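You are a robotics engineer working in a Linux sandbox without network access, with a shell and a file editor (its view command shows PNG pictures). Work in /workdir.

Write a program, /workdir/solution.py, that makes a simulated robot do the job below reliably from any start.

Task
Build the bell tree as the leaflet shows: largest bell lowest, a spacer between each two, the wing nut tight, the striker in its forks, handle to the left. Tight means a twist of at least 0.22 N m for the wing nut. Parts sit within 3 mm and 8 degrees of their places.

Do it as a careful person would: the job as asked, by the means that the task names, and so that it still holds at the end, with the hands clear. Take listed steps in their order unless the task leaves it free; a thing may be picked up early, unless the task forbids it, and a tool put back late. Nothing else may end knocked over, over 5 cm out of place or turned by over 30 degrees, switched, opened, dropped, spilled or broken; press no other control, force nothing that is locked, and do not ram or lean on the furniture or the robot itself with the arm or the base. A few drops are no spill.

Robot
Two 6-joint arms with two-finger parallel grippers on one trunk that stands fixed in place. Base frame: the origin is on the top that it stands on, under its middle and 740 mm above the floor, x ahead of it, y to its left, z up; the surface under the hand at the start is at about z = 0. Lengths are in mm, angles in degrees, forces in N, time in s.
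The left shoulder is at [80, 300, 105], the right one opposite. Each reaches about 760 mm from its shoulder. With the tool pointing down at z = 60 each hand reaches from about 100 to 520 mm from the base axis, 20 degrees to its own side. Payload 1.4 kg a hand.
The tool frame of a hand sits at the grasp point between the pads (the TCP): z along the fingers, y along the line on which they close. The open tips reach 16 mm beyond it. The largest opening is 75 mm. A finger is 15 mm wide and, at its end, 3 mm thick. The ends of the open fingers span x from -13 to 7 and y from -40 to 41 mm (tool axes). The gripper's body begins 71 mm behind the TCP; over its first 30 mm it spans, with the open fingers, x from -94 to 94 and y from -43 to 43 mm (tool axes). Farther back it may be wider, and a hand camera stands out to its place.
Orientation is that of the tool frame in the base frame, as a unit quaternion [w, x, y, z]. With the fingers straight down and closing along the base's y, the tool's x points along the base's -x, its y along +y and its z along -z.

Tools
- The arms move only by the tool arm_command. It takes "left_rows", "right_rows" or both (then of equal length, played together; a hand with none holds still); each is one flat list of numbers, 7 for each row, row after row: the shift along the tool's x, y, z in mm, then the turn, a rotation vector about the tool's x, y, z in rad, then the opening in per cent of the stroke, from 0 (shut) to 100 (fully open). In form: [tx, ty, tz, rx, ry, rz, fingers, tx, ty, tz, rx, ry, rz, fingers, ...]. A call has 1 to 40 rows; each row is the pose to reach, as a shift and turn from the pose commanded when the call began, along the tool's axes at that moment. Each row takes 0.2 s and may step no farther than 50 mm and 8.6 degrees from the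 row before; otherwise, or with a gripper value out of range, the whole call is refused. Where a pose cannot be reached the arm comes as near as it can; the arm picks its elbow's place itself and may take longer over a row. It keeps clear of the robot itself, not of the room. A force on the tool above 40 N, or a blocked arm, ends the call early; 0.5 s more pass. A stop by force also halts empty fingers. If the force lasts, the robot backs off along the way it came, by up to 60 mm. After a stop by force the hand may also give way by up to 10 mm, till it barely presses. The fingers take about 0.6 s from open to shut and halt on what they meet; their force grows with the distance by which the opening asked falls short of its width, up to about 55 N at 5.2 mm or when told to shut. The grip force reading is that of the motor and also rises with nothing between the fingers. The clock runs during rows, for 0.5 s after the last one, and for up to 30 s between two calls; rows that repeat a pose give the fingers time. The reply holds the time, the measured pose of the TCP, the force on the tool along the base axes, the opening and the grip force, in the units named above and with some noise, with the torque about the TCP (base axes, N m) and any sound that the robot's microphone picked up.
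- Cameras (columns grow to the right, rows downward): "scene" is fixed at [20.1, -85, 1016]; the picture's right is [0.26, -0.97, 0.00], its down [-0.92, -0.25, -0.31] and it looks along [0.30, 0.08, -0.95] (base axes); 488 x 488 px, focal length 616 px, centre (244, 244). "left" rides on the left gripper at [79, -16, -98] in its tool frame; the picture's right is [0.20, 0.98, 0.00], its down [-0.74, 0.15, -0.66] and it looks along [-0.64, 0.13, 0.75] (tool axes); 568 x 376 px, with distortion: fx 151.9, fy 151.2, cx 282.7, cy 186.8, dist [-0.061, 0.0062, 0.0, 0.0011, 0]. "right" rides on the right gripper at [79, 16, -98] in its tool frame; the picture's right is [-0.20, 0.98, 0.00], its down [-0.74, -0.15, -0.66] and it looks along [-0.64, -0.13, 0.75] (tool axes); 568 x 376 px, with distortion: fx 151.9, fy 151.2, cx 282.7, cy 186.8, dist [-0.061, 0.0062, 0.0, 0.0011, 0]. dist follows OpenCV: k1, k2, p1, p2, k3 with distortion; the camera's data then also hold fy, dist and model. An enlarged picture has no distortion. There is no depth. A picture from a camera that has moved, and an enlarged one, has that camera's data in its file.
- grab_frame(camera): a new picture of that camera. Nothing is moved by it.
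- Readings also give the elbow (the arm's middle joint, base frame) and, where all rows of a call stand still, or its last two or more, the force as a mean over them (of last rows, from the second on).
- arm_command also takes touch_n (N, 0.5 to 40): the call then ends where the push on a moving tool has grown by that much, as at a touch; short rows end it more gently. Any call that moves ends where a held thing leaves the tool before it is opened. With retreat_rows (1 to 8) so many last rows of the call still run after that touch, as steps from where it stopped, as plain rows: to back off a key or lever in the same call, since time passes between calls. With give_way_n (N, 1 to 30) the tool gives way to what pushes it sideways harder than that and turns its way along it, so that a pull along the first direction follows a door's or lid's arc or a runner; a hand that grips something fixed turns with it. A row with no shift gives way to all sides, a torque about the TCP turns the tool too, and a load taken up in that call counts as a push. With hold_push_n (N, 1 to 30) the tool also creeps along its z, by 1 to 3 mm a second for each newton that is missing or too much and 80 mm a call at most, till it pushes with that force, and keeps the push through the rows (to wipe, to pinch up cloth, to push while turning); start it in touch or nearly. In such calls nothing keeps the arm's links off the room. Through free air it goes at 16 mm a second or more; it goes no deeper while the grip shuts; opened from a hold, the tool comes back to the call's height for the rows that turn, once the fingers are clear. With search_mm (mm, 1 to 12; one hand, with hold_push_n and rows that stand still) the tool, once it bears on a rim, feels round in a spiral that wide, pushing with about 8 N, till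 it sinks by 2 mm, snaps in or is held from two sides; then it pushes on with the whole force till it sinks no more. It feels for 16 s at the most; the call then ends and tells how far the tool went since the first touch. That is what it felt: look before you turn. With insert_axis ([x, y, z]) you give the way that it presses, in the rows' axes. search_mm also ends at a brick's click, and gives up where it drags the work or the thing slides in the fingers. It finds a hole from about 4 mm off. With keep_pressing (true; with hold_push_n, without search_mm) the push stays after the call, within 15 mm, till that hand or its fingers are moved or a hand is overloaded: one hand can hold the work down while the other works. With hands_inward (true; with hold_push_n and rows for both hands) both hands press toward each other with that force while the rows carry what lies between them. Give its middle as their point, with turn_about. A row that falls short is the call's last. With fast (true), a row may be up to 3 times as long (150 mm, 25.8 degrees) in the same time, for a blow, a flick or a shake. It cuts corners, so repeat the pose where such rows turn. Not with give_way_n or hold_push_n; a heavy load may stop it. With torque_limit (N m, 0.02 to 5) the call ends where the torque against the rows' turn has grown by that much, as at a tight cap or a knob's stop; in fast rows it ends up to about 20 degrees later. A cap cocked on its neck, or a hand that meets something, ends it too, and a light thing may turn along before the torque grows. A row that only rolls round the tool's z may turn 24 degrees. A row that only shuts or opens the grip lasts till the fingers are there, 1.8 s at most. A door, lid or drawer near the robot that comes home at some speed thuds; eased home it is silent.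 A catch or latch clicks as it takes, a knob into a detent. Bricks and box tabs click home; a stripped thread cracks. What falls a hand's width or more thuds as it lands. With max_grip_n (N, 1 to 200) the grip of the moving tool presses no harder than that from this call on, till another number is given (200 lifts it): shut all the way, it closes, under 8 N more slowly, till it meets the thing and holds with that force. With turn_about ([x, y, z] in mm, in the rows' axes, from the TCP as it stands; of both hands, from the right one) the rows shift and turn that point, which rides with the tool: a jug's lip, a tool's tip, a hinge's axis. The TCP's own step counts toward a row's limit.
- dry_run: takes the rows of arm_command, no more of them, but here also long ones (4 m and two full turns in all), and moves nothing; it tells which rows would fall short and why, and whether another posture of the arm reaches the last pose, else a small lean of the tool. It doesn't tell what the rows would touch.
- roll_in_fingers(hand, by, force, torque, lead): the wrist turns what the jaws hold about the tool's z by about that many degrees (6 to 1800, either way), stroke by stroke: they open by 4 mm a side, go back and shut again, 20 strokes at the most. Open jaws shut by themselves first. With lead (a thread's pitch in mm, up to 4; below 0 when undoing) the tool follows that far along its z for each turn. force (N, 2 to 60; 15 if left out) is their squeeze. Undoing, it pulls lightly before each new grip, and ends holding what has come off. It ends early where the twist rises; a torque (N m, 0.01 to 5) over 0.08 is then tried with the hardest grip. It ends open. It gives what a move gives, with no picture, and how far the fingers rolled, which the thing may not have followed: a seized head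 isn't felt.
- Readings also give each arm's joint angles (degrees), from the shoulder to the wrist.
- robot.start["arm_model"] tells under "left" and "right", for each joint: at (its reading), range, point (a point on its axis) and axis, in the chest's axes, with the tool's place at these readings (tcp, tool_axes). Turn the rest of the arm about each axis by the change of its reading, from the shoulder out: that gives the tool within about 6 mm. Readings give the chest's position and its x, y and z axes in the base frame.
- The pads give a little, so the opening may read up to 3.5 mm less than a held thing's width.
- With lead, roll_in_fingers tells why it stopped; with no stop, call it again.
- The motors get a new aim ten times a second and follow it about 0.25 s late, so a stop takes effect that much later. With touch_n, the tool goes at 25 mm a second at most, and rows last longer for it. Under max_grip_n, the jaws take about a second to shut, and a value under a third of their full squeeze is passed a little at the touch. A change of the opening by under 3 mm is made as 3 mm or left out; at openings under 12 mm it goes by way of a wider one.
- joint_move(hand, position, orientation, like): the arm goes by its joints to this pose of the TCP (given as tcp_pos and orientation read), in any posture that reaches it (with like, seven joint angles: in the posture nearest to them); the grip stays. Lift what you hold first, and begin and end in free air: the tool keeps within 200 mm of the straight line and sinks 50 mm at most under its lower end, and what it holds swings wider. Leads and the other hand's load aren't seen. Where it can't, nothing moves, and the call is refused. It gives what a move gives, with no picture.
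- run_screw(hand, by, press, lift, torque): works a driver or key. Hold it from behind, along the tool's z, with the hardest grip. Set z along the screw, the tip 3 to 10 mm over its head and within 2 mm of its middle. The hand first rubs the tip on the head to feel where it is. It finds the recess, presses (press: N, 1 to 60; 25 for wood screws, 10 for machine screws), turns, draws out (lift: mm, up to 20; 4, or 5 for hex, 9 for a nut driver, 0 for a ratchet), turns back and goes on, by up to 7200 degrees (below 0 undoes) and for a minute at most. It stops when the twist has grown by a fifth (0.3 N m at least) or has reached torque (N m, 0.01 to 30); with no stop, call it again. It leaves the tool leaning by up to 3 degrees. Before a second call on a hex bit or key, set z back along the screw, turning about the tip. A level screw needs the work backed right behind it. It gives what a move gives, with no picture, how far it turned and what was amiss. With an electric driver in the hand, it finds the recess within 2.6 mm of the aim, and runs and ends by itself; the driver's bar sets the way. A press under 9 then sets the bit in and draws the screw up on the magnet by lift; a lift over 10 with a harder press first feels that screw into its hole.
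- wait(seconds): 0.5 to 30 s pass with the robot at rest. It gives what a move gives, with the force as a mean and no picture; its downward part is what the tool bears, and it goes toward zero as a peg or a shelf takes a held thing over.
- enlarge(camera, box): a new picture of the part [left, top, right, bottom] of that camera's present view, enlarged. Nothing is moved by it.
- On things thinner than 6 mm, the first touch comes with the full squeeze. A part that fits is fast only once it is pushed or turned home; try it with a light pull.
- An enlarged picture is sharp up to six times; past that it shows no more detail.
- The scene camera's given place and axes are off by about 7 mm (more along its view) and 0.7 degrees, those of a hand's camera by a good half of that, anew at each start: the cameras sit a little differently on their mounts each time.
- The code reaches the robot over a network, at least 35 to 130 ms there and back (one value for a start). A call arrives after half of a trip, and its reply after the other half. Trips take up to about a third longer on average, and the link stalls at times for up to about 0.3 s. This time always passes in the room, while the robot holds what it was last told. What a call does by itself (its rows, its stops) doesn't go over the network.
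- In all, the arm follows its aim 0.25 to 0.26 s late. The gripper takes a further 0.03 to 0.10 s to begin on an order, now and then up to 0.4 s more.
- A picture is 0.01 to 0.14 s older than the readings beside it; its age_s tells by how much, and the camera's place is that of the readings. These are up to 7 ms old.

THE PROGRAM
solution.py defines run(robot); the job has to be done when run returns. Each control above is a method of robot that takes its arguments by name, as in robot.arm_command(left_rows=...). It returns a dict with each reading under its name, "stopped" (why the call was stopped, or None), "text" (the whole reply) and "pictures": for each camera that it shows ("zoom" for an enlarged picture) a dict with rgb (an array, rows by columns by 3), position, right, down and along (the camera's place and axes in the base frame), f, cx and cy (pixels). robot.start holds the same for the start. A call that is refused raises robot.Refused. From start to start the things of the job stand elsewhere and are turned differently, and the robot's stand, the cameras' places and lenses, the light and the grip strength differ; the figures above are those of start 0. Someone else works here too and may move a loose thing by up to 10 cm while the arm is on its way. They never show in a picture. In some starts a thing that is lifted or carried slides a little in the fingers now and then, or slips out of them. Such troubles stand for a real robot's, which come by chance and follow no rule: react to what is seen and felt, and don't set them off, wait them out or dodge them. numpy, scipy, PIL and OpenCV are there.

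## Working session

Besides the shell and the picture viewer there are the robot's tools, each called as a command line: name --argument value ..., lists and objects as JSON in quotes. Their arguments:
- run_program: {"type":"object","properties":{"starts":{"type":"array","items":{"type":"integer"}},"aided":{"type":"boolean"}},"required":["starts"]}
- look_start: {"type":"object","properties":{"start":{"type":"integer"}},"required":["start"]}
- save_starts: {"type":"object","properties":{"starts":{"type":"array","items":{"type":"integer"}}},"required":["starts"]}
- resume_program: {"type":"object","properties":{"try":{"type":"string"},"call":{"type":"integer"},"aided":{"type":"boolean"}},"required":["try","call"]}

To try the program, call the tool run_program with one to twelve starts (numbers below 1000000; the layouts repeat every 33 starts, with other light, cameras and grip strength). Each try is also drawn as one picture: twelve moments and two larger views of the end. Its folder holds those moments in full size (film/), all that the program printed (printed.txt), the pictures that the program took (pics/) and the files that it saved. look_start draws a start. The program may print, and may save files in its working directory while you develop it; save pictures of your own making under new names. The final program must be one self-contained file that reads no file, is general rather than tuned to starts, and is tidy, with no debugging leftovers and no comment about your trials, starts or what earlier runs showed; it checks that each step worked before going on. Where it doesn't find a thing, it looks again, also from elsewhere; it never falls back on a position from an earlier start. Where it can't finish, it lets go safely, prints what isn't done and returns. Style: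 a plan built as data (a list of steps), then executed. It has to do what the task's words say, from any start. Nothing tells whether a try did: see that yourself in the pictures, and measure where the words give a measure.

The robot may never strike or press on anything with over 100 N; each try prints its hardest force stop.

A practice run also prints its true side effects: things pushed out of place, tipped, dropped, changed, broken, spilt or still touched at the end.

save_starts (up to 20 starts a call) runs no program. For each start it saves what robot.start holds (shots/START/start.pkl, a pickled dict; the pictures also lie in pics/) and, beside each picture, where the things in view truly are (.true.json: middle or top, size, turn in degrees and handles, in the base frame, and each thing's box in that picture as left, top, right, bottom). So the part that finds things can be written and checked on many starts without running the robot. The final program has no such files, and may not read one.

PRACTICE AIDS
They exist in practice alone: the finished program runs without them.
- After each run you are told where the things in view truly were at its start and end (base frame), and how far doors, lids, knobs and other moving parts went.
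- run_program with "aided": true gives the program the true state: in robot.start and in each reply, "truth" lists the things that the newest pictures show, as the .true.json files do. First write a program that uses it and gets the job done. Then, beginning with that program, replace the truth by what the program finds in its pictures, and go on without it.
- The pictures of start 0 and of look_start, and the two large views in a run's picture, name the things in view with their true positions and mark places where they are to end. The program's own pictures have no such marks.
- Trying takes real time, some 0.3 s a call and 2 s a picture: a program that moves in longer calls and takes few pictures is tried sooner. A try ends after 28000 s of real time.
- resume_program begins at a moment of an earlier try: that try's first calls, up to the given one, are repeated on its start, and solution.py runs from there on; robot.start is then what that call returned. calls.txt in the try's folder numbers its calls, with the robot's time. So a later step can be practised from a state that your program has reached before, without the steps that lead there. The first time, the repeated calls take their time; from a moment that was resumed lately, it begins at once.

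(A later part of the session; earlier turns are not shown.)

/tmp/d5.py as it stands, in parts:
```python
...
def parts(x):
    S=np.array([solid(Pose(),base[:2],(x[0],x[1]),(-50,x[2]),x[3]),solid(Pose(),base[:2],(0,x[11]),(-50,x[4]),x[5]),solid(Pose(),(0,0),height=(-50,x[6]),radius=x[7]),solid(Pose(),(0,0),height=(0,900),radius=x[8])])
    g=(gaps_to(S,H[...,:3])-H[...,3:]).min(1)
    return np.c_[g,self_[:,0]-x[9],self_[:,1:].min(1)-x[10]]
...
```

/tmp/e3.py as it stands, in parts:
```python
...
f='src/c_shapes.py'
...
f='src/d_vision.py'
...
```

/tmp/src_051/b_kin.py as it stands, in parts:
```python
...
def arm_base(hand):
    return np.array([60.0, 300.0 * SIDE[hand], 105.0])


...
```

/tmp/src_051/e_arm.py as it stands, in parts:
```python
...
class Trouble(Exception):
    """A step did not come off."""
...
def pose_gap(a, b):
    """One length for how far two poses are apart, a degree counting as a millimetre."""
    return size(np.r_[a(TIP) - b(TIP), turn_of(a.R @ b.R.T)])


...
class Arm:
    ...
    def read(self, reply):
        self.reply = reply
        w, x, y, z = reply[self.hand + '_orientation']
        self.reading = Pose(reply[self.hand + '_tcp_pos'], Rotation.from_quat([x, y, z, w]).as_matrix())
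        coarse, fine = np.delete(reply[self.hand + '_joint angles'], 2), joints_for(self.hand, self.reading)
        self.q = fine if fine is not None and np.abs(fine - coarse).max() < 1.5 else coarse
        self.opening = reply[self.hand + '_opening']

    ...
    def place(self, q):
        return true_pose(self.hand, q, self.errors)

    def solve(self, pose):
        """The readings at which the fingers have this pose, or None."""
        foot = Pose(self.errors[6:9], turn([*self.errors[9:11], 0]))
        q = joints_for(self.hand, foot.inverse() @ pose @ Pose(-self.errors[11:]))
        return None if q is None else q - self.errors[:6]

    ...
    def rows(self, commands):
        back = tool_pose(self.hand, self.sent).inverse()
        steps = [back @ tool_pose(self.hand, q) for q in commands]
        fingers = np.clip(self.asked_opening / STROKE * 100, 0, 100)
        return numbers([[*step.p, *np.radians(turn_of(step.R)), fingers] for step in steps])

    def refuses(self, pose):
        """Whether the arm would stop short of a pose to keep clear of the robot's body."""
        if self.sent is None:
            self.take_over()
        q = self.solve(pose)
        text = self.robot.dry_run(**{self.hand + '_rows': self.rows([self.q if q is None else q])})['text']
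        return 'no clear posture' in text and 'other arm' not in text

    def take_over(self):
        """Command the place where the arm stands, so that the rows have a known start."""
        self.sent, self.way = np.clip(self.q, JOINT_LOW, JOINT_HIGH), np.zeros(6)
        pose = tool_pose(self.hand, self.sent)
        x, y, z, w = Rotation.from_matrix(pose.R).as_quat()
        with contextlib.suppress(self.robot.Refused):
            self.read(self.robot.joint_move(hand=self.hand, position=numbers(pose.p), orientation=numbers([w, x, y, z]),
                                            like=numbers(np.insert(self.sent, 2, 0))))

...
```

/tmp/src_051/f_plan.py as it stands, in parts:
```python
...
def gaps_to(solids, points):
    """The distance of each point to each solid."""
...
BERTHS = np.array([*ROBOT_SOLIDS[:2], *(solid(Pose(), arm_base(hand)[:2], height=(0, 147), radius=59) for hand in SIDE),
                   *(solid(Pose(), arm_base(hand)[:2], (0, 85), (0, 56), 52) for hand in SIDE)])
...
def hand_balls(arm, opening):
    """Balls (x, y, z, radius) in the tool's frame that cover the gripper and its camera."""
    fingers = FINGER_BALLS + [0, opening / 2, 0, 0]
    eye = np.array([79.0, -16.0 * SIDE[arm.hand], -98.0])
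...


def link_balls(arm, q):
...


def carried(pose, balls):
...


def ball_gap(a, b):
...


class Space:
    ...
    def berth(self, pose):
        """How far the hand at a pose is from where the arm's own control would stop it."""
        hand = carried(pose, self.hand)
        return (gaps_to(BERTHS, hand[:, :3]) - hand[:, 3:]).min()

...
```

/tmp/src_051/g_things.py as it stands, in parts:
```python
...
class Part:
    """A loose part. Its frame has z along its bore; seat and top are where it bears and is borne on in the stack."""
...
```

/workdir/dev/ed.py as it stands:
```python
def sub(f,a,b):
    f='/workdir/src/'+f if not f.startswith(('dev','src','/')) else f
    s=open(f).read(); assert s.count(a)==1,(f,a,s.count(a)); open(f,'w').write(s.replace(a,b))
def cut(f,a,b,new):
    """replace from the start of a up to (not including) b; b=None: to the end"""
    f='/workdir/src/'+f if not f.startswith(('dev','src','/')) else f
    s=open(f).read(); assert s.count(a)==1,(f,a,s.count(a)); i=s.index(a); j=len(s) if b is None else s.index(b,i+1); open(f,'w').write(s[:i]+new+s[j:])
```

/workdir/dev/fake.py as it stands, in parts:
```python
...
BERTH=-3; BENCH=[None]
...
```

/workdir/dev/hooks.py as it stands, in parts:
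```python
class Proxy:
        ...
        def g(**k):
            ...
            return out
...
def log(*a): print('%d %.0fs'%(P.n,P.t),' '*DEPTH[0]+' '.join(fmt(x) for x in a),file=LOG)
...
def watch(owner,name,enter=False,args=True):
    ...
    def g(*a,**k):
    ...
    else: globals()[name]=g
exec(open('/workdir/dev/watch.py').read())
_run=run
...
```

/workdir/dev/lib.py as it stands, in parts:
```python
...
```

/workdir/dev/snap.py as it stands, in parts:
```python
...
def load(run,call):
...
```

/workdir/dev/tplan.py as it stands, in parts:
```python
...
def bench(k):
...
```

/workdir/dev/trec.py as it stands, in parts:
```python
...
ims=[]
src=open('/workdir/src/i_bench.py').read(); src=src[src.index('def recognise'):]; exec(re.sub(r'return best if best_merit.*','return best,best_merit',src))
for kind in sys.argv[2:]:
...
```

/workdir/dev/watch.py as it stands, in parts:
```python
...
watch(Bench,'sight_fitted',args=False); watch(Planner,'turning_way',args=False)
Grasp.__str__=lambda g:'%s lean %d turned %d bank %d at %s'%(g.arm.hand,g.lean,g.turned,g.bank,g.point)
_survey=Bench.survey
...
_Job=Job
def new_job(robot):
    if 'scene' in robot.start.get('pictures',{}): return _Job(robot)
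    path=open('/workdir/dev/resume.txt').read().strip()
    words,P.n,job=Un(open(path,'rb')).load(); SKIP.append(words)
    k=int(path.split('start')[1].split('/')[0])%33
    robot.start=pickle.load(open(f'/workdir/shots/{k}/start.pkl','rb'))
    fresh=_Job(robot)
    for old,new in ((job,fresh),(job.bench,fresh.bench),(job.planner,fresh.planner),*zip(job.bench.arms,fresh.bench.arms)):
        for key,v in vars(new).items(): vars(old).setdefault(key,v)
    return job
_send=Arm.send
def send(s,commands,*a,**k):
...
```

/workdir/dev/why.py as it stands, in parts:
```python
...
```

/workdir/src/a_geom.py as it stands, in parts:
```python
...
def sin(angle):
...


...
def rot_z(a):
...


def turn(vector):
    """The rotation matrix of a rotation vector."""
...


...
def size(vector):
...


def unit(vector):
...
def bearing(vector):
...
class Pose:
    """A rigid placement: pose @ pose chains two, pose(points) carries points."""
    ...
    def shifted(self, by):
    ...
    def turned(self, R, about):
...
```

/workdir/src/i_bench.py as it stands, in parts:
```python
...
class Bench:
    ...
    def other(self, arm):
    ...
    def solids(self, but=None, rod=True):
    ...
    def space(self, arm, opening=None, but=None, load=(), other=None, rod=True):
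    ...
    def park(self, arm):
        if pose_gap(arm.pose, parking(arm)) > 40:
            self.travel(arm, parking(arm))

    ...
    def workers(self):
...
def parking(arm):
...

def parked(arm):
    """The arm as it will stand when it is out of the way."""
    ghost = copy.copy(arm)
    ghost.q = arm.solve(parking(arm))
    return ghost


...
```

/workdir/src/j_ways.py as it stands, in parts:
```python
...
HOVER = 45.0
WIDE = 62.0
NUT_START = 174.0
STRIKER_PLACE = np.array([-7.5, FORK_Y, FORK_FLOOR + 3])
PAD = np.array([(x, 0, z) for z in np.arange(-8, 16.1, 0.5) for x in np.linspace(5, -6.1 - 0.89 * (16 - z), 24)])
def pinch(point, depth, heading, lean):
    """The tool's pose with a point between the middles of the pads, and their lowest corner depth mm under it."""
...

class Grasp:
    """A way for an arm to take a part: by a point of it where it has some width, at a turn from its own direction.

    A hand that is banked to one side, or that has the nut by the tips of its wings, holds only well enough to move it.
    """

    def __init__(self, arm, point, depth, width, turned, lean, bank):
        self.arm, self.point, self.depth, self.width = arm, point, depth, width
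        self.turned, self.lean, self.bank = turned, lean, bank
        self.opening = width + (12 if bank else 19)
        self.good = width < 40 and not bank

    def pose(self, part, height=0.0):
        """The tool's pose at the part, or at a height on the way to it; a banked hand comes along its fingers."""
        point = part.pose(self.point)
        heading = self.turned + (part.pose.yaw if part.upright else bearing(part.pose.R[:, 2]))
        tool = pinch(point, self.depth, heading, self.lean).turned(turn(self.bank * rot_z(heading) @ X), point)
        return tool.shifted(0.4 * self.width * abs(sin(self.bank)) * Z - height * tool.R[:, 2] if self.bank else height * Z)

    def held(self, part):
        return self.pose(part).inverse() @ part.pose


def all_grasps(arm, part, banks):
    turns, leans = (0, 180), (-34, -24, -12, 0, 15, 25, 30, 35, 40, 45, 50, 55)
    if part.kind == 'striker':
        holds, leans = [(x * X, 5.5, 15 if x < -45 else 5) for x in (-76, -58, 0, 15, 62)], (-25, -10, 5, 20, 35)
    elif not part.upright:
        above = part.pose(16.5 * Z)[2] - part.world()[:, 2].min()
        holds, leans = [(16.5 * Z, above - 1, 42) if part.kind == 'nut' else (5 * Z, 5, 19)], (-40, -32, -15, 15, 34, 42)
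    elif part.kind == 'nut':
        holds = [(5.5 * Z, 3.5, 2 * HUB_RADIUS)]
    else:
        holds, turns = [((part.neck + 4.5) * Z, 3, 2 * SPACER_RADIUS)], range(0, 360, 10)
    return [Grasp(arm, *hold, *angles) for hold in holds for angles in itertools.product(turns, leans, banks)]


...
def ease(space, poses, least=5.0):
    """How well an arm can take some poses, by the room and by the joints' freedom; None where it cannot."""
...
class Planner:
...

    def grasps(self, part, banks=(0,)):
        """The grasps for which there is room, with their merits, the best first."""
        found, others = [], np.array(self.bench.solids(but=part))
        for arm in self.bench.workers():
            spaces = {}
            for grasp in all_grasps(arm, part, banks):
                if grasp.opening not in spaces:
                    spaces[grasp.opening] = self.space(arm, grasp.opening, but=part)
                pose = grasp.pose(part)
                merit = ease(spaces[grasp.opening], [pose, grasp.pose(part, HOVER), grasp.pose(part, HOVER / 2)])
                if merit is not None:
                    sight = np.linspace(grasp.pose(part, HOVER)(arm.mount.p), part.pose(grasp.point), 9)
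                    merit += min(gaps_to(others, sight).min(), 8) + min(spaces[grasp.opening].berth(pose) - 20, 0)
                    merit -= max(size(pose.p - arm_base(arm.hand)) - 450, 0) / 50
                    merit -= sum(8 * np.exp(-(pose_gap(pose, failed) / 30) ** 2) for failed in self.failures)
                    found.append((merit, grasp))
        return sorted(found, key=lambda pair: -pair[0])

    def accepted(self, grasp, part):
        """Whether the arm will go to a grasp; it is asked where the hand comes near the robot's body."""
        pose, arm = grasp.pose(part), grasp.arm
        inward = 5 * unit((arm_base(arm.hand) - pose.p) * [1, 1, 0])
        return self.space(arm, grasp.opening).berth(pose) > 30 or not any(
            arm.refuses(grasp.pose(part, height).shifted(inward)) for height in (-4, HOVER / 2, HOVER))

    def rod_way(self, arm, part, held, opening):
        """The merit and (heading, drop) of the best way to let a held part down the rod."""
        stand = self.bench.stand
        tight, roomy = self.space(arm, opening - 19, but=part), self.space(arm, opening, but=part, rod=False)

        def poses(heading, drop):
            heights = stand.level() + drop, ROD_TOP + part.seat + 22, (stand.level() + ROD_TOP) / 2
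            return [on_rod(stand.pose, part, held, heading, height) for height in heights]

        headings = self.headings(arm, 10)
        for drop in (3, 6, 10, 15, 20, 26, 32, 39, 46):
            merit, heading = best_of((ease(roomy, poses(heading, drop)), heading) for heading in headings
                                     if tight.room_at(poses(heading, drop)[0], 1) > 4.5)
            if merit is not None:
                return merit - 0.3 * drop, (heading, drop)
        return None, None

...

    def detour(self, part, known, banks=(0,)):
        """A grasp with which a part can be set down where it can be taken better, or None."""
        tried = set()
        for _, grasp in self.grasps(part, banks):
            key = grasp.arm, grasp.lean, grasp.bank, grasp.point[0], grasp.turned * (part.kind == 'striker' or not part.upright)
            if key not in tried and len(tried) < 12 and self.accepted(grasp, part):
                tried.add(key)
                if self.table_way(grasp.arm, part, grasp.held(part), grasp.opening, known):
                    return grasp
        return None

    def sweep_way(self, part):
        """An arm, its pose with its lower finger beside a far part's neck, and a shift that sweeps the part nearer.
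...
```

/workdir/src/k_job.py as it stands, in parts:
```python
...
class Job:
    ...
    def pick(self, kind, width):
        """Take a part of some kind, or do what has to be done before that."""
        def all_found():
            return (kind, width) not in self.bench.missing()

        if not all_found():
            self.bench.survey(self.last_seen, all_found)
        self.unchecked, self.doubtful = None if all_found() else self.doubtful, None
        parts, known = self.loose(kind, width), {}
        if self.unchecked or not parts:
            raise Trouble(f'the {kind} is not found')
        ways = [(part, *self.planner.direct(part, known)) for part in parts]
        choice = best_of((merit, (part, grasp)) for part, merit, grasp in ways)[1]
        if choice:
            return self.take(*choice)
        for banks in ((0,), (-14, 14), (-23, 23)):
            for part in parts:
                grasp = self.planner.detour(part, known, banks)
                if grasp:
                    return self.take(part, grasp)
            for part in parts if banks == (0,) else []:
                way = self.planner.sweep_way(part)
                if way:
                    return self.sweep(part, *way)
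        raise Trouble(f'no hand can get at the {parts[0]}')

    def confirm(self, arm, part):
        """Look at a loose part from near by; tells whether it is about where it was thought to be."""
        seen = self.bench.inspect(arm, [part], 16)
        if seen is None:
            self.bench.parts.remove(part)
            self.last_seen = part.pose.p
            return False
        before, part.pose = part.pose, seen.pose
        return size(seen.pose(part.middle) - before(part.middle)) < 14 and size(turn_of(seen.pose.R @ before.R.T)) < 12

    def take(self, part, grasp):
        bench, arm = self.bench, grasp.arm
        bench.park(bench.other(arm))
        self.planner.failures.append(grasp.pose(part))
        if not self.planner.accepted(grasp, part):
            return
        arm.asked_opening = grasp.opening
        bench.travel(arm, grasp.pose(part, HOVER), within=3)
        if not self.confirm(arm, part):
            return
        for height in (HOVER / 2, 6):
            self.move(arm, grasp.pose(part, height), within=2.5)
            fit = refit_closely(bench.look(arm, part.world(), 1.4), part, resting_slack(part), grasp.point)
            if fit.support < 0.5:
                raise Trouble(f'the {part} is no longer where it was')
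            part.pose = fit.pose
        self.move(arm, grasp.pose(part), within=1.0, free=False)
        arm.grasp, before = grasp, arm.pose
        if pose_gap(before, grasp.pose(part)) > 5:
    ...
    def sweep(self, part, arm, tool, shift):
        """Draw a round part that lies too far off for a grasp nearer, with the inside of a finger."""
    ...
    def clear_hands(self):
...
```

```bash
cd /workdir; cut -d' ' -f3- runs/053_start132/log.txt
```

```text
STEP put a spacer on the 64 mm bell
38 -34 350 0 y 194 z 5 x 105.00 berth -15.87 [ 38.6   6.1 139.1  61.3  72.8  27.9] (row 1: the arm would meet the robot's body; s her posture of the arm reaches the last pose)
38 -34 350 0 y 214 z 5 x 107.50 berth -15.87 [ 33.3   4.5 141.1  62.   75.5  23.2] (row 1: the arm would meet the robot's body; s her posture of the arm reaches the last pose)
38 -34 350 0 y 226 z 5 x 105.00 berth -18.24 [ 30.5   3.  142.9  62.3  76.9  20.7] (row 1: the arm would meet the robot's body; s -13.0, 2.0, 8.0] degrees about the base axes)
38 -34 350 0 y 234 z 5 x 106.25 berth -17.05 [ 27.8   2.8 143.2  62.6  78.3  18.4] (row 1: the arm would meet the robot's body; s her posture of the arm reaches the last pose)
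38 -34 350 0 y 242 z 5 x 108.75 berth -15.87 [ 25.1   2.7 143.5  62.9  79.7  16.1] (row 1: the arm would meet the robot's body; s her posture of the arm reaches the last pose)
38 -34 350 0 y 254 z 5 x 110.00 berth -15.87 [ 21.4   1.9 144.5  63.1  81.7  13. ] (row 1: the arm would meet the robot's body; s her posture of the arm reaches the last pose)
38 -34 350 0 y 234 z 0 x 103.75 berth -19.41 [ 28.2   3.4 144.2  61.   78.1  18.8] (row 1: the arm would meet the robot's body; s her posture of the arm reaches the last pose)
38 -34 350 0 y 234 z 15 x 111.25 berth -16.88 [ 27.    1.9 141.2  65.7  78.7  17.8] (row 1: the arm would meet the robot's body; s her posture of the arm reaches the last pose)
38 -34 350 0 y 234 z 28 x 117.50 berth -11.88 [ 26.3   0.7 138.7  69.5  79.1  17.1] (row 1: the arm would meet the robot's body; s 2.0, -15.0, 0.0] degrees about the base axes)
38 -34 350 0 y 234 z 50 x 121.25 berth -1.57 [ 25.5  -1.4 134.8  75.6  79.5  16.5] (row 1: the arm would meet the robot's body; s 2.0, -15.0, 0.0] degrees about the base axes)
38 -24 350 0 y 194 z 5 x 105.00 berth -13.75 [ 41.6  -4.7 142.3  59.   76.   33.1] (row 1: the arm would meet the robot's body; s -9.0, 12.0, 3.0] degrees about the base axes)
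38 -24 350 0 y 214 z 5 x 108.75 berth -10.92 [ 35.4  -6.3 143.8  60.2  78.2  27.1] (row 1: the arm would meet the robot's body; s -9.0, 12.0, 3.0] degrees about the base axes)
38 -24 350 0 y 226 z 5 x 107.50 berth -14.77 [ 32.4  -8.2 145.5  60.9  79.2  24.3] (row 1: the arm would meet the robot's body; s -14.0, 2.0, 5.0] degrees about the base axes)
38 -24 350 0 y 234 z 5 x 106.25 berth -14.99 [ 30.   -9.1 146.3  61.4  80.1  22. ] (row 1: the arm would meet the robot's body; s her posture of the arm reaches the last pose)
38 -24 350 0 y 242 z 5 x 108.75 berth -14.77 [ 26.9  -9.3 146.6  61.8  81.3  19.1] (row 1: the arm would meet the robot's body; s [2.0, 15.0, 0.0] degrees about the base axes)
38 -24 350 0 y 254 z 5 x 111.25 berth -18.97 [ 22.5  -9.8 147.   62.2  83.   15. ] (row 1: the arm would meet the robot's body; s [2.0, 15.0, 0.0] degrees about the base axes)
38 -24 350 0 y 234 z 0 x 103.75 berth -17.49 [ 30.4  -8.8 147.4  59.9  80.   22.4] (row 1: the arm would meet the robot's body; s -9.0, 12.0, 3.0] degrees about the base axes)
38 -24 350 0 y 234 z 15 x 110.00 berth -16.04 [ 29.5 -10.1 144.4  64.4  80.3  21.5] (row 1: the arm would meet the robot's body; s -9.0, 12.0, 3.0] degrees about the base axes)
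38 -24 350 0 y 234 z 28 x 115.00 berth -11.04 [ 28.6 -10.8 141.6  68.   80.7  20.7] (row 1: the arm would meet the robot's body; s .0, -12.0, -3.0] degrees about the base axes)
38 -24 350 0 y 234 z 50 x 116.25 berth -2.67 [ 28.1 -12.8 137.6  74.1  80.9  20.2] (row 1: the arm would meet the robot's body; s .0, -23.0, -7.0] degrees about the base axes)
38 -34 350 14 y 194 z 5 x 108.75 berth -12.36 [ 44.9  11.8 133.7  65.8  79.5  40. ] (row 1: the arm would meet the robot's body; s her posture of the arm reaches the last pose)
38 -34 350 14 y 214 z 5 x 112.50 berth -11.84 [ 40.4   9.8 136.4  65.6  82.1  36.3] (row 1: the arm would meet the robot's body; s her posture of the arm reaches the last pose)
38 -34 350 14 y 226 z 5 x 111.25 berth -12.51 [ 37.7   8.4 138.2  65.4  83.6  34.1] (row 1: the arm would meet the robot's body; s -8.0, 10.0, 8.0] degrees about the base axes)
38 -34 350 14 y 234 z 5 x 110.00 berth -14.75 [ 36.3   7.1 139.7  65.2  84.4  32.9] (row 1: the arm would meet the robot's body; s -8.0, 10.0, 8.0] degrees about the base axes)
38 -34 350 14 y 242 z 5 x 107.50 berth -17.45 [ 34.7   5.8 141.3  65.1  85.3  31.6] (row 1: the arm would meet the robot's body; s -13.0, 0.0, 7.0] degrees about the base axes)
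38 -34 350 14 y 254 z 5 x 108.75 berth -14.95 [ 31.1   5.  142.3  65.   87.4  28.6] (row 1: the arm would meet the robot's body; s her posture of the arm reaches the last pose)
38 -34 350 14 y 234 z 0 x 107.50 berth -15.60 [ 36.7   7.7 140.7  63.7  84.2  33.3] (row 1: the arm would meet the robot's body; s -8.0, 10.0, 8.0] degrees about the base axes)
38 -34 350 14 y 234 z 15 x 115.00 berth -14.44 [ 35.4   6.1 137.8  68.2  84.9  32.1] (row 1: the arm would meet the robot's body; s 7.0, 20.0, 15.0] degrees about the base axes)
38 -34 350 14 y 234 z 28 x 121.25 berth -6.94 [ 34.1   5.3 135.   71.9  85.7  31.1] (row 1: the arm would meet the robot's body; s 13.0, 0.0, -7.0] degrees about the base axes)
38 -34 350 14 y 234 z 50 x 132.50 berth 3.06 [ 32.5   3.9 130.5  77.9  86.6  29.8] (row 1: joint 4 at its end (1 is at the should her posture of the arm reaches the last pose)
38 -12 0 0 y 194 z 5 x 112.50 berth -7.92 [ 41.5 -19.  146.9  57.   80.4  44.7] (row 1: the arm would meet the robot's body; s 11.0, 10.0, 1.0] degrees about the base axes)
38 -12 0 0 y 214 z 5 x 115.00 berth -5.42 [ 34.6 -21.6 148.5  58.8  81.4  37.8] (row 1: the arm would meet the robot's body; s 11.0, 10.0, 1.0] degrees about the base axes)
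38 -12 0 0 y 226 z 5 x 117.50 berth -2.92 [ 29.8 -22.6 149.1  59.8  82.2  33. ] (row 1: the arm would meet the robot's body; s her posture of the arm reaches the last pose)
38 -12 0 0 y 234 z 5 x 121.25 berth 2.08 [ 25.8 -22.2 149.   60.   82.8  29.1] (row 1: the arm would meet the robot's body; s 11.0, 10.0, 1.0] degrees about the base axes)
38 -12 0 0 y 242 z 5 x 125.00 berth -3.63 [ 22.3 -22.3 149.1  60.3  83.4  25.6] (row 1: the arm would meet the robot's body; s her posture of the arm reaches the last pose)
38 -12 0 0 y 254 z 5 x 126.25 berth -15.21 [ 17.1 -22.6 149.3  60.8  84.4  20.4] (row 1: the arm would meet the robot's body; s her posture of the arm reaches the last pose)
38 -12 0 0 y 234 z 0 x 121.25 berth 2.08 [ 25.8 -21.5 149.8  58.4  82.8  29.1] (row 1: the arm would meet the robot's body; s her posture of the arm reaches the last pose)
38 -12 0 0 y 234 z 15 x 123.75 berth 4.34 [ 25.3 -22.7 146.8  62.7  82.9  28.6] (row 1: the arm would meet the robot's body; s her posture of the arm reaches the last pose)
38 -12 0 0 y 234 z 28 x 126.25 berth 7.08 [ 24.8 -23.3 144.   66.2  83.   28.1] (row 1: the arm would meet the robot's body; s her posture of the arm reaches the last pose)
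38 -12 0 0 y 234 z 50 x 125.00 berth 4.58 [ 25.2 -25.5 140.1  72.3  82.9  28.4] (row 1: the arm would meet the robot's body; s 11.0, 10.0, 1.0] degrees about the base axes)
75 -34 350 0 y 194 z 5 x 106.25 berth -11.38 [ 38.1   6.5 138.6  61.5  73.   27.5] (row 1: the arm would meet the robot's body; s her posture of the arm reaches the last pose)
75 -34 350 0 y 214 z 5 x 102.50 berth -15.87 [ 34.1   3.6 142.1  61.8  75.   24. ] (row 1: the arm would meet the robot's body; s -13.0, 2.0, 8.0] degrees about the base axes)
75 -34 350 0 y 226 z 5 x 96.25 berth -17.81 [ 31.8   1.6 144.4  62.   76.2  21.9] (row 1: the arm would meet the robot's body; s -8.0, 12.0, 5.0] degrees about the base axes)
75 -34 350 0 y 234 z 5 x 96.25 berth -23.28 [ 29.4   0.9 145.2  62.3  77.5  19.8] (row 1: the arm would meet the robot's body; s her posture of the arm reaches the last pose)
75 -34 350 0 y 242 z 5 x 101.25 berth -22.95 [ 26.2   1.2 145.   62.7  79.1  17. ] (row 1: the arm would meet the robot's body; s her posture of the arm reaches the last pose)
75 -34 350 0 y 254 z 5 x 107.50 berth -20.31 [ 21.8   1.4 145.   63.1  81.5  13.2] (row 1: the arm would meet the robot's body; s her posture of the arm reaches the last pose)
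75 -34 350 0 y 234 z 0 x 93.75 berth -19.41 [ 29.9   1.4 146.2  60.7  77.2  20.2] (row 1: the arm would meet the robot's body; s her posture of the arm reaches the last pose)
75 -34 350 0 y 234 z 15 x 101.25 berth -24.09 [ 28.6  -0.  143.1  65.5  77.9  19.1] (row 1: the arm would meet the robot's body; s her posture of the arm reaches the last pose)
75 -34 350 0 y 234 z 28 x 107.50 berth -19.95 [ 27.7  -1.3 140.6  69.3  78.3  18.4] (row 1: the arm would meet the robot's body; s .0, -3.0, -15.0] degrees about the base axes)
75 -34 350 0 y 234 z 50 x 113.75 berth -4.89 [ 26.6  -3.  136.3  75.5  79.   17.3] (row 1: the arm would meet the robot's body; s lear posture reaches the last pose from here)
END cpu 1
```

```bash
cd /workdir; for k in 160 164; do grep -n "other arm" runs/051_start$k/log.txt | head -3; n=$(grep -n "other arm" runs/051_start$k/log.txt | head -1 | cut -d: -f1); sed -n "$((n-7)),$((n+14))p" runs/051_start$k/log.txt | cut -c1-190; echo; done; grep -c "other arm" runs/049_start*/log.txt runs/051_start*/log.txt | grep -v ":0"; grep -c "robot's body" runs/049_start*/log.txt runs/051_start*/log.txt | grep -v ":0"
```

```text
330:431 603s  TEXT right hand out of reach, approached as far as the  arm can: row 23 (row 23: the arm would meet the other arm; short by 22.0 mm and 
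331:434 606s  TEXT right hand out of reach, approached as far as the  arm can: row 1 (row 1: the arm would meet the other arm; short by 8.0 mm and 1.0
332:437 608s  TEXT right hand out of reach, approached as far as the  arm can: row 1 (row 1: the arm would meet the other arm; short by 8.0 mm and 1.0
417 582s move z140 off [0.3 0.4 0.3] 0.3 deg op 17.80 seat [ -0.3   0.7 135. ] F [ 0.9 -2.5  0.4]
418 584s move z123 off [0.3 0.6 1. ] 0.2 deg op 17.80 seat [ -0.3   0.8 118.4] F [ 0.  -1.5  0.1]
420 587s move z162 off [4.  0.2 3.4] 1.5 deg op 34.90 F [-0.2  0.3 -2.4]
422 587s  sight_near -> <[142.8 -31.    1.8] y-96 t0> 0.92/302 0.87/606 
423 587s sight_fitted -> <[156.6 -32.   96.7] y-96 t1> 0.89/171 
423 587s STEP put a spacer on the 72 mm bell
426 587s > take spacer<[174.5 270.5   1.7] y-0 t0> right lean 45 turned 130 bank 0 at [0.  0.  4.5]
431 603s  TEXT right hand out of reach, approached as far as the  arm can: row 23 (row 23: the arm would meet the other arm; short by 22.0 mm and 
434 606s  TEXT right hand out of reach, approached as far as the  arm can: row 1 (row 1: the arm would meet the other arm; short by 8.0 mm and 1.0
437 608s  TEXT right hand out of reach, approached as far as the  arm can: row 1 (row 1: the arm would meet the other arm; short by 8.0 mm and 1.0
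438 609s  TEXT right hand out of reach, approached as far as the  arm can: row 1 (row 1: the arm would meet the other arm; short by 9.0 mm and 2.0
439 610s  TEXT right hand out of reach, approached as far as the  arm can: row 1 (row 1: the arm would meet the other arm; short by 7.0 mm and 2.0
440 610s   inspect -> spacer<[172.  271.    3.1] y-0 t1> 1.00/75 
440 610s  confirm right spacer<[172.  271.    3.1] y-0 t1> -> True  
444 615s  move z31 off [-0.7  0.2  0.2] 0.2 deg op 38.20 F [-0.8 -0.2 -1.7]
445 615s  refit spacer moved [-0.4  0.5  0.7] turn [-0.  -0.1 -0. ] 0.95/72
448 618s  move z15 off [ 0.9 -1.4  1.2] 0.6 deg op 38.20 F [-1.9 -6.6 -0.2]
449 618s  refit spacer moved [-0.9 -0.4 -1.5] turn [-0.4 -0.   0. ] 0.97/74
450 619s  TEXT right hand out of reach, approached as far as the  arm can: row 2 (row 2: the arm would meet the other arm; short by 10.0 mm and 1.
451 620s  TEXT right hand out of reach, approached as far as the  arm can: row 1 (row 1: the arm would meet the other arm; short by 10.0 mm and 1.
454 623s  move z7 off [-0.7  0.3  0.5] 0.2 deg op 38.20 F [-0.8 -3.  -0.2]
456 626s  TEXT right hand out of reach, approached as far as the  arm can: row 3 (row 3: the arm would meet the other arm; short by 4.0 mm and 0.0

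164:192 251s  TEXT right hand out of reach, approached as far as the  arm can: row 22 (row 22: the arm would meet the other arm; short by 6.0 mm and 0
165:194 252s  TEXT right hand out of reach, approached as far as the  arm can: row 1 (row 1: the arm would meet the other arm; short by 10.0 mm and 1.
166:195 253s  TEXT right hand out of reach, approached as far as the  arm can: row 1 (row 1: the arm would meet the other arm; short by 19.0 mm and 1.
187 234s   inspect -> None 0.02/4 
187 234s  confirm left 88 mm bell<[335.7 259.7   0.3] y-0 t1> -> False  
188 237s > scan left
190 237s  inspect -> 88 mm bell<[253.  243.    0.6] y0 t0> 1.00/164 
190 237s scan -> view  
190 237s SURVEY 1 missing [] stand <[ 292.  -115.2    0. ] y-132 t0>
190 237s > take 88 mm bell<[253.  243.    0.6] y0 t0> right lean 35 turned 70 bank 0 at [ 0.   0.  28.5]
192 251s  TEXT right hand out of reach, approached as far as the  arm can: row 22 (row 22: the arm would meet the other arm; short by 6.0 mm and 0
194 252s  TEXT right hand out of reach, approached as far as the  arm can: row 1 (row 1: the arm would meet the other arm; short by 10.0 mm and 1.
195 253s  TEXT right hand out of reach, approached as far as the  arm can: row 1 (row 1: the arm would meet the other arm; short by 19.0 mm and 1.
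197 255s  TEXT right hand out of reach, approached as far as the  arm can: row 1 (row 1: the arm would meet the other arm; short by 22.0 mm and 2.
198 256s  TEXT right hand out of reach, approached as far as the  arm can: row 1 (row 1: the arm would meet the other arm; short by 19.0 mm and 1.
200 258s  TEXT right hand out of reach, approached as far as the  arm can: row 1 (row 1: the arm would meet the other arm; short by 20.0 mm and 2.
202 260s  TEXT right hand out of reach, approached as far as the  arm can: row 1 (row 1: the arm would meet the other arm; short by 21.0 mm and 2.
203 260s   inspect -> 88 mm bell<[258.1 242.7   5.4] y0 t0> 0.90/124 
203 260s  confirm right 88 mm bell<[258.1 242.7   5.4] y0 t0> -> True  
204 261s  TEXT right hand out of reach, approached as far as the  arm can: row 1 (row 1: the arm would meet the other arm; short by 7.0 mm and 2.0
206 262s  TEXT right hand out of reach, approached as far as the  arm can: row 1 (row 1: the arm would meet the other arm; short by 30.0 mm and 2.
208 264s  TEXT right hand out of reach, approached as far as the  arm can: row 1 (row 1: the arm would meet the other arm; short by 29.0 mm and 2.
209 265s  TEXT right hand out of reach, approached as far as the  arm can: row 1 (row 1: the arm would meet the other arm; short by 31.0 mm and 1.
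211 267s  TEXT right hand out of reach, approached as far as the  arm can: row 1 (row 1: the arm would meet the other arm; short by 31.0 mm and 2.
212 268s  TEXT right hand out of reach, approached as far as the  arm can: row 1 (row 1: the arm would meet the other arm; short by 29.0 mm and 1.

runs/051_start160/log.txt:8
runs/051_start164/log.txt:15
runs/049_start140/log.txt:2
runs/049_start148/log.txt:27
runs/051_start132/log.txt:74
runs/051_start154/log.txt:21
runs/051_start160/log.txt:6
```

```bash
cd /workdir; grep STEP runs/051_start164/log.txt | sed -n 6,8p; cat > /tmp/t10.py <<'E'
import sys; sys.path.insert(0,'/workdir/dev')
from snap import *
def gaps(job,part,g):
    a=g.arm; o=parked(job.bench.other(a))
    for h in (HOVER,HOVER/2,6,0):
        q=a.solve(g.pose(part,h)); mine=[link_balls(a,q)[3:],carried(a.place(q),hand_balls(a,g.opening))]
        his=[link_balls(o,o.q)[:6],link_balls(o,o.q)[6:],carried(o.pose,hand_balls(o,40))]
        print(h,[[round(float(ball_gap(m,t))) for t in his] for m in mine])
job=load('051_start160',423); part=Part('spacer',Pose([172,271,3]))
gaps(job,part,Grasp(job.bench.arms[1],4.5*Z,3,19,130,45,0))
n=max(int(f[-8:-4]) for f in glob.glob('/workdir/runs/051_start164/snap*') if int(f[-8:-4])<190)
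job=load('051_start164',n); part=Part('bell',Pose([258,243,5]),88)
gaps(job,part,Grasp(job.bench.arms[1],28.5*Z,3,19,70,35,0))
print(job.bench.arms[0].pose.p)
E
python3 /tmp/t10.py;  awk '$1>=212 && $1<=240' runs/051_start164/log.txt | cut -c1-170
```

```text
117 150s STEP put a spacer on the 96 mm bell
183 221s STEP put the 88 mm bell on the rod
272 327s STEP put a spacer on the 88 mm bell
45.0 [[120, 124, 57], [38, 168, 60]]
22.5 [[114, 141, 71], [34, 189, 72]]
6 [[109, 154, 79], [29, 205, 83]]
0 [[107, 159, 82], [28, 210, 87]]
45.0 [[139, 122, 58], [101, 139, 39]]
22.5 [[134, 137, 70], [93, 158, 59]]
6 [[129, 148, 77], [89, 173, 72]]
0 [[127, 152, 80], [88, 178, 74]]
[266.07 301.39 262.76]
212 268s  TEXT right hand out of reach, approached as far as the  arm can: row 1 (row 1: the arm would meet the other arm; short by 29.0 mm and 1.
214 270s  TEXT right hand out of reach, approached as far as the  arm can: row 1 (row 1: the arm would meet the other arm; short by 29.0 mm and 2.
215 270s  move z56 off [-14.8  19.2  38.1] 1.1 deg op 37.60 F [-0.9 -1.  -0.2]
216 270s  refit bell moved [-0.3 -0.2  0.2] turn [-0. -0.  0.] 0.89/165
223 279s  move z40 off [-1.3 -0.1 -2.3] 0.5 deg op 37.60 F [ 0.8 -1.  -0.2]
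224 279s  refit bell moved [-1.3  0.7  1.1] turn [-0.  -0.2 -0. ] 0.86/167
229 285s  move z35 off [ 0.4  0.7 -0.4] 0.1 deg op 37.60 F [ 1.   1.2 -0.4]
231 288s  TEXT right hand out of reach, approached as far as the  arm can: row 4 (row 4: the arm would meet the other arm; short by 16.0 mm and 0.
232 288s  move z80 off [ -6.9   1.  -27.2] 1.9 deg op 19.00 F [ 0.3  0.5 -1.5]
233 288s   refit bell moved [ 0.3 -0.4  0.4] turn [-0.1 -0.1 -0.2] 0.86/178
233 288s  sight_held -> True 0.89/165 0.86/167 0.86/178 
233 288s > enter right 15.98
237 295s   refit bell moved [-0.   0.  -0.4] turn [-0.   0.1 -0.4] 0.83/171
237 295s  sight_held -> True 0.83/171 
239 295s  sight_near -> <[ 291.4 -118.3    1.3] y-133 t0> 0.88/433 0.88/433 
239 295s   seat [  0.7   0.9 219.8]
```

```bash
cd /workdir; cat > /tmp/e2.py <<'E'
import sys; sys.path.insert(0,'dev')
from ed import *
f='src/e_arm.py'
cut(f,'    def refuses(self, pose):','    def take_over(self):','''    def refuses(self, pose, other_stays):
        """Whether the arm would stop short of a pose to keep clear of the robot's body, or of an other arm that stays."""
        if self.sent is None:
            self.take_over()
        q = self.solve(pose)
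        text = self.robot.dry_run(**{self.hand + '_rows': self.rows([self.q if q is None else q])})['text']
        return other_stays if 'other arm' in text else 'no clear posture' in text or "robot's body" in text

''')
f='src/f_plan.py'
sub(f,"return (gaps_to(BERTHS, hand[:, :3]) - hand[:, 3:]).min()","return min((gaps_to(BERTHS, hand[:, :3]) - hand[:, 3:]).min(), ball_gap(hand, self.other) - 25)")
f='src/i_bench.py'
sub(f,'''        if pose_gap(arm.pose, parking(arm)) > 40:
''','''        if not is_parked(arm):
''')
sub(f,'''def parked(arm):''','''def is_parked(arm):
    return pose_gap(arm.pose, parking(arm)) < 40


def parked(arm):''')
f='src/j_ways.py'
cut(f,'class Grasp:','    def held(self, part):','''class Grasp:
    """A way for an arm to take a part: by a point of it where it has some width, at a turn from its own direction.

    In a tight place the hand is banked to one side or stays a little short of the point, and comes along its fingers.
    Such a grasp, like that by the tips of the nut's wings, is only good enough to move the part to a better place.
    """

    def __init__(self, arm, point, depth, width, turned, lean, bank, short):
        self.arm, self.point, self.depth, self.width = arm, point, depth, width
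        self.turned, self.lean, self.bank, self.short = turned, lean, bank, short
        self.opening = width + (12 if bank else 19)
        self.good = width < 40 and not bank and not short

    def pose(self, part, height=0.0):
        """The tool's pose at the part, or at a height on the way to it."""
        heading = self.turned + (part.pose.yaw if part.upright else bearing(part.pose.R[:, 2]))
        forward = rot_z(heading) @ X
        point = part.pose(self.point) + self.short * forward
        tool = pinch(point, self.depth, heading, self.lean).turned(turn(self.bank * forward), point)
        way_up = -tool.R[:, 2] if self.bank or self.short else Z
        return tool.shifted(0.4 * self.width * abs(sin(self.bank)) * Z + height * way_up)

''')
sub(f,"def all_grasps(arm, part, banks):","def all_grasps(arm, part, bank, short):")
sub(f,"    return [Grasp(arm, *hold, *angles) for hold in holds for angles in itertools.product(turns, leans, banks)]",
"""    leans = [lean for lean in leans if not short or part.upright and lean < 0]
    return [Grasp(arm, *hold, *angles, short) for hold in holds for angles in itertools.product(turns, leans, {bank, -bank})]""")
sub(f,"def grasps(self, part, banks=(0,)):","def grasps(self, part, style=PLAIN):")
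sub(f,"all_grasps(arm, part, banks)","all_grasps(arm, part, *style)")
sub(f,"def detour(self, part, known, banks=(0,)):","def detour(self, part, known, style):")
sub(f,"self.grasps(part, banks)","self.grasps(part, style)")
sub(f,"NUT_START = 174.0\n","PLAIN, TIGHT_STYLES = (0, 0), [(0, 5), (14, 0), (23, 0), (14, 5), (32, 0)]  # a grasp's bank, and how far it stays short\nNUT_START = 174.0\n")
cut(f,'    def accepted(self, grasp, part):','    def rod_way(','''    def accepted(self, grasp, part, margin=4.0):
        """Whether the arm will go to a grasp, with a margin; it is asked where the hand comes near the robot itself."""
        arm, berth = grasp.arm, self.space(grasp.arm, grasp.opening).berth
        for pose in (grasp.pose(part, height) for height in (-margin / 2, HOVER / 2, HOVER)):
            inward = unit(np.array([berth(pose.shifted(-axis)) - berth(pose.shifted(axis)) for axis in (X, Y, Z)]))
            if berth(pose) < 30 and arm.refuses(pose.shifted(margin * inward), is_parked(self.bench.other(arm))):
                return False
        return True

''')
sub(f,"min(spaces[grasp.opening].berth(pose) - 20, 0)","min(*map(spaces[grasp.opening].berth, (pose, grasp.pose(part, HOVER))), 20) - 20")
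f='src/k_job.py'
cut(f,"        for banks in ((0,), (-14, 14), (-23, 23)):","    def confirm(",'''        for style in (PLAIN, *TIGHT_STYLES):
            for part in parts:
                grasp = self.planner.detour(part, known, style)
                if grasp:
                    return self.take(part, grasp)
            for part in parts if style == PLAIN else []:
                way = self.planner.sweep_way(part)
                if way:
                    return self.sweep(part, *way)
        self.clear_hands()
        raise Trouble(f'no hand can get at the {parts[0]}')

''')
sub(f,'''        if not self.confirm(arm, part):
            return
        for height''','''        if not self.confirm(arm, part) or not self.planner.accepted(grasp, part, 0):
            return
        for height''')
sub('dev/watch.py',"bank %d at %s'%(g.arm.hand,g.lean,g.turned,g.bank,g.point)","bank %d short %d at %s'%(g.arm.hand,g.lean,g.turned,g.bank,g.short,g.point)")
sub('dev/watch.py',"    fresh=_Job(robot)\n","""    fresh=_Job(robot)
    for p in job.bench.parts+job.bench.fitted: vars(p).update(vars(Part(p.kind,p.pose,p.width)))
    for a in job.bench.arms:
        if a.grasp: vars(a.grasp).setdefault('short',0); vars(a.grasp).setdefault('good',True)
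""")
E
python3 /tmp/e2.py; grep -n "banks\|refuses\|Grasp(" src/*.py dev/fake.py; cat dev/fake.py
```

```text
src/e_arm.py:97:    def refuses(self, pose, other_stays):
src/j_ways.py:61:    return [Grasp(arm, *hold, *angles, short) for hold in holds for angles in itertools.product(turns, leans, {bank, -bank})]
src/j_ways.py:135:            if berth(pose) < 30 and arm.refuses(pose.shifted(margin * inward), is_parked(self.bench.other(arm))):
dev/fake.py:19:Arm.refuses=lambda s,pose: BENCH[0].space(s,38).berth(pose)<BERTH
"""Kinematic simulation of the plan from a real survey: perception is perfect, moves teleport."""
import sys; sys.path.insert(0,'/workdir/dev')
from snap import *
import lib,re,os
OUT=[]
def note(s): OUT.append(s)
RND=np.random.RandomState(0)
def follow(s,path,pace=45,hold=1,free=True,**o):
    if len(path): s.q=np.array(path[-1])+RND.normal(0,.1,6)
    s.sent=s.q; return True
def settle(s,goal,within=1.2,tries=6):
    q=s.solve(goal)
    if joint_room(q)>-1: s.q=q+RND.normal(0,.04,6)
    return pose_gap(s.pose,goal)
def grip(s,opening,**o):
    s.asked_opening=opening; s.opening=opening or s.grasp.width-.5; return s.opening
Arm.follow,Arm.settle,Arm.grip=follow,settle,grip
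Arm.relax=Arm.rest=lambda s,*a: None
Arm.refuses=lambda s,pose: BENCH[0].space(s,38).berth(pose)<BERTH
BERTH=-3; BENCH=[None]
class F:
    def __init__(s,pose): s.pose,s.support,s.count=pose,1,100
Bench.look=lambda s,*a,**k: None
lib.refit=lambda view,part,slack,anchor: F(part.pose.shifted(RND.normal(0,.6,3)*[1,1,0]))
def inspect(s,arm,guesses,doubt):
    p=guesses[0]; return p.at(p.pose.shifted(RND.normal(0,2,3)*[1,1,0]))
Bench.inspect=inspect
def sight_held(s,arm):
    if RND.rand()<.5: arm.held=arm.held.turned(turn(RND.normal(0,[.5,1.5,.5])),arm.held(arm.grasp.point)).shifted(RND.normal(0,.5,3)*[1,0,1])
    return True
Bench.sight_held=sight_held
Bench.sight_near=lambda s,arm,points: s.stand.pose
Bench.sight_stand=lambda s,arm: s.stand.pose
Bench.sight_fitted=lambda s,arm,part,places,slack,support=0: s.stand.pose@places[0]
Bench.survey=lambda s,*a,**k: []
Job.bear_down=lambda s,arm,pose: s.move(arm,pose.shifted(-6*Z)) or s.move(arm,pose)
_feel=Job.feel_tip
Job.feel_tip=lambda s,arm,stand,heading,aside: (_feel(s,arm,stand,heading,aside)[0],ROD_TOP if aside[1]==5 else 160)
Job.follow_nut=lambda s,arm,trust=0: None
def turn_nut(s,arm,centre,lean,low):
    s.swing(arm,centre,lean,low,3); s.strokes=getattr(s,'strokes',0)+1; return s.strokes>3
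Job.turn_nut=turn_nut
_tn=Job.tighten_nut
def tighten(s):
    Arm.grip=lambda a,o,**k: (setattr(a,'asked_opening',o),setattr(a,'opening',o or NUT_HOLDS[sys._getframe(1).f_locals['turned']]),a.opening)[2]
    try: _tn(s)
    finally: Arm.grip=grip
Job.tighten_nut=tighten
def wrap_(name,f):
    g=getattr(Job,name)
    def h(s,*a): f(s,*a); return g(s,*a)
    setattr(Job,name,h)
wrap_('take',lambda s,p,g: note('%s%d'%(g.arm.hand[0],g.lean)+('b%d'%g.bank)*bool(g.bank)+('x%d'%g.point[0])*(p.kind=='striker')))
wrap_('put_down',lambda s,a: note('PUT')); wrap_('sweep',lambda s,*a: note('SWEEP'))
def first_snap(run):
    return int(re.search(r'^(\d+) .*STEP put the 96',open('/workdir/runs/%s/log.txt'%run).read(),re.M).group(1))
def simulate(run,seed=0,change=None,only=None):
    job=load(run,first_snap(run)); b=BENCH[0]=job.bench; RND.seed(seed); b.random.seed(seed); OUT.clear(); t=time.process_time(); ok=True
    if change: change(job)
    for step in make_plan(job)[4:]:
        if only and not any(w in step.words for w in only):
            if step.arguments:
                p=job.loose(*step.arguments)[0]; b.parts.remove(p); b.fitted.append(p); b.stand.stack.append(p)
            elif 'start the' in step.words:
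                p=job.nut=job.loose('nut',0)[0]; b.parts.remove(p); b.fitted.append(p); p.pose=b.stand.pose@nut_places(NUT_START)[0]
            continue
        note('|'+(str(step.arguments[1] or 's') if step.arguments else step.words.split()[0]))
        def action(step=step):
            try: step.action(*step.arguments)
            except Trouble as e: note('[%s]'%e); raise
        if carry_out(job,Step('',action),(Trouble,)): ok=False; break
    return ('ok  ' if ok else 'FAIL')+' %s L%d s%d '%(run,int(run.split('start')[1])%33,seed)+' '.join(OUT)+' %.0fs'%(time.process_time()-t)
if __name__=='__main__':
    for run in sys.argv[1:]: print(simulate(run,int(os.environ.get('SEED',0))),flush=True)
```

```bash
cd /workdir; cat > /tmp/e3.py <<'E'
import sys; sys.path.insert(0,'dev')
from ed import *
f='src/j_ways.py'
cut(f,'    def grasps(self, part, style=PLAIN):','    def accepted(','''    def grasps(self, part, style=PLAIN):
        """The grasps for which there is room and that have not failed twice, with their merits, the best first."""
        found, others, spaces = [], np.array(self.bench.solids(but=part)), {}
        for grasp in (grasp for arm in self.bench.workers() for grasp in all_grasps(arm, part, *style)):
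            arm, pose, hover = grasp.arm, grasp.pose(part), grasp.pose(part, HOVER)
            if (arm, grasp.opening) not in spaces:
                spaces[arm, grasp.opening] = self.space(arm, grasp.opening, but=part)
            space = spaces[arm, grasp.opening]
            merit = ease(space, [pose, hover, grasp.pose(part, HOVER / 2)])
            failed = merit and sum(np.exp(-(pose_gap(pose, failure) / 30) ** 2) for failure in self.failures)
            if merit and failed < 1.5:
                sight = np.linspace(hover(arm.mount.p), part.pose(grasp.point), 9)
                merit += min(gaps_to(others, sight).min(), 8) + min(space.berth(pose), space.berth(hover), 20) - 20
                merit -= max(size(pose.p - arm_base(arm.hand)) - 450, 0) / 50 + 8 * failed
                found.append((merit, grasp))
        return sorted(found, key=lambda pair: -pair[0])

''')
sub('src/k_job.py',"        self.clear_hands()\n        raise","        self.planner.failures.clear()\n        self.clear_hands()\n        raise")
f='dev/fake.py'
sub(f,"lambda s,pose: BENCH[0].space(s,38).berth(pose)<BERTH","lambda s,pose,stays: BENCH[0].space(s,38,other=parked(BENCH[0].other(s))).berth(pose)<BERTH")
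sub(f,"BERTH=-3;","BERTH=float(os.environ.get('BERTH',-3));")
sub(f,"lib.refit=","lib.refit_closely=")
sub(f,"+('b%d'%g.bank)*bool(g.bank)","+('b%d'%g.bank)*bool(g.bank)+'s'*bool(g.short)")
sub(f,"Job.follow_nut=","Job.striker_miss=lambda s,arm: 0\nJob.follow_nut=")
E
python3 /tmp/e3.py; python3 - <<'E'
import glob,re
best={}
for d in sorted(glob.glob('/workdir/runs/0[45]*_start*')):
    try: t=open(d+'/log.txt').read()
    except: continue
    if 'STEP raise' in t and 'STEP put the 96' in t and 'missing [] ' in t and int(d.split('/')[-1][:3])>=40: best[int(d.split('start')[1])%33]=d.split('/')[-1]
print(len(best),sorted(set(range(33))-set(best))); open('/tmp/layouts.txt','w').write(' '.join(best[k] for k in sorted(best)))
E
export OMP_NUM_THREADS=1 OPENBLAS_NUM_THREADS=1; cat /tmp/layouts.txt | tr ' ' '\n' | xargs -P2 -n4 timeout 1500 python3 dev/fake.py > /tmp/fake.txt 2>&1 & sleep 560; cat /tmp/fake.txt
```

```text
33 []
ok   051_start136 L4 s0 |96 r30 |s r35 |88 r30 |s r30 |80 r35 |s r30 |72 r30 |s r30 |64 SWEEP r50 |s r25 |56 r45 |start l42 PUT r45 |turn |lay r35x0 PUT r5x62 |slide |take 86s
ok   044_start104 L5 s0 |96 r50 |s r35 |88 r30 |s r35 |80 r35 |s r30 |72 r30 |s r30 |64 SWEEP SWEEP r50 |s r25 |56 r45 |start r45 |turn |lay r35x0 |slide |take 95s
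FAIL 051_start132 L0 s0 |96 r35 |s r35 |88 l30 |s r35 |80 r35 |s l30 |72 l35 |s l30 |64 r35 |s [no hand can get at the spacer] [no hand can get at the spacer] [no hand can get at the spacer] [no hand can get at the spacer] [no hand can get at the spacer] [no hand can get at the spacer] 183s
ok   044_start100 L1 s0 |96 l30 |s l35 |88 l35 |s l35 |80 r30 |s l30 |72 l30 |s r35 |64 r35 |s l-34 PUT r30 |56 r35 |start l-32 PUT r40 |turn |lay r20x-76 |slide |take 105s
ok   044_start101 L2 s0 |96 r35 |s l35 |88 l30 |s l35 |80 r0 PUT l35 |s l30 |72 l30 |s l30 |64 r35 |s l-12 PUT l30 |56 l30 |start l-34 PUT l40 |turn |lay l5x-76 PUT l5x62 |slide |take 114s
FAIL 044_start105 L6 s0 |96 r30 |s l30 |88 l35 |s l35 |80 r30 |s l30 |72 l30 |s l30 |64 r30 |s SWEEP [no hand can get at the spacer] [no hand can get at the spacer] [no hand can get at the spacer] [no hand can get at the spacer] [no hand can get at the spacer] [no hand can get at the spacer] 230s
ok   049_start139 L7 s0 |96 r35 |s r35 |88 r30 |s r35 |80 r35 |s r30 |72 r35 |s r35 |64 r50 |s l45 |56 r35 |start r35 |turn |lay r5x-76 PUT r-10x-76 |slide |take 75s
```

```bash
cd /workdir; cat /tmp/fake.txt | tail -n +8; grep -E "> take spacer|> sweep|put_down|TROUBLE|GAVE" runs/044_start105/log.txt | cut -c1-150; grep -h "> sweep" runs/04*/log.txt runs/051*/log.txt | cut -c1-150
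```

```text
ok   049_start140 L8 s0 |96 r35 |s r30 |88 r30 |s r30 |80 r35 |s r30 |72 r35 |s r30 |64 r50 |s l45 |56 r35 |start r40 |turn |lay r5x-76 PUT r20x15 |slide |take 74s
1043 1224s > sweep nut<[174.4 205.7   6.5] y-7 t86>
1055 1231s > sweep nut<[174.4 205.7   6.5] y-7 t86>
1067 1236s > sweep nut<[174.4 205.7   6.5] y-7 t86>
1079 1242s > sweep nut<[174.4 205.7   6.5] y-7 t86>
544 646s > sweep 64 mm bell<[ 768.  -312.3   -0.9] y-0 t0>
549 655s > sweep 64 mm bell<[ 769.4 -312.7    3.6] y0 t1>
497 553s > sweep 64 mm bell<[ 744.8 -301.5   -0.9] y-0 t0>
502 563s > sweep 64 mm bell<[ 747.1 -297.5    5.5] y0 t1>
568 681s > sweep spacer<[109.  359.9   1. ] y-0 t0>
573 690s > sweep spacer<[109.  359.9   1. ] y-0 t0>
577 696s > sweep spacer<[109.  359.9   1. ] y-0 t0>
581 702s > sweep spacer<[109.  359.9   1. ] y-0 t0>
585 708s > sweep spacer<[109.  359.9   1. ] y-0 t0>
589 713s > sweep spacer<[109.  359.9   1. ] y-0 t0>
494 571s > sweep 64 mm bell<[ 763.7 -296.6   -0.1] y0 t0>
529 570s > sweep 64 mm bell<[ 717.5 -347.5    1.7] y0 t0>
535 583s > sweep 64 mm bell<[ 717.5 -347.5    1.7] y0 t0>
540 588s > sweep 64 mm bell<[ 722.  -346.3    3.1] y0 t1>
528 608s > sweep 64 mm bell<[ 782.7 -333.     0.5] y-0 t0>
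533 616s > sweep 64 mm bell<[ 782.7 -333.     0.5] y-0 t0>
537 621s > sweep 64 mm bell<[ 782.7 -333.     0.5] y-0 t0>
541 626s > sweep 64 mm bell<[ 782.7 -333.     0.5] y-0 t0>
545 632s > sweep 64 mm bell<[ 782.7 -333.     0.5] y-0 t0>
549 637s > sweep 64 mm bell<[ 782.7 -333.     0.5] y-0 t0>
529 0s > sweep 64 mm bell<[ 717.5 -347.5    1.7] y0 t0>
535 583s > sweep 64 mm bell<[ 717.5 -347.5    1.7] y0 t0>
542 590s > sweep 64 mm bell<[ 729.5 -352.5    3. ] y0 t1>
605 644s > sweep 64 mm bell<[ 747.6 -303.8   -2.5] y-0 t1> right <[ 748.1 -303.3   46.7] y130 t105> [-51.7  39.4   0. ]
```

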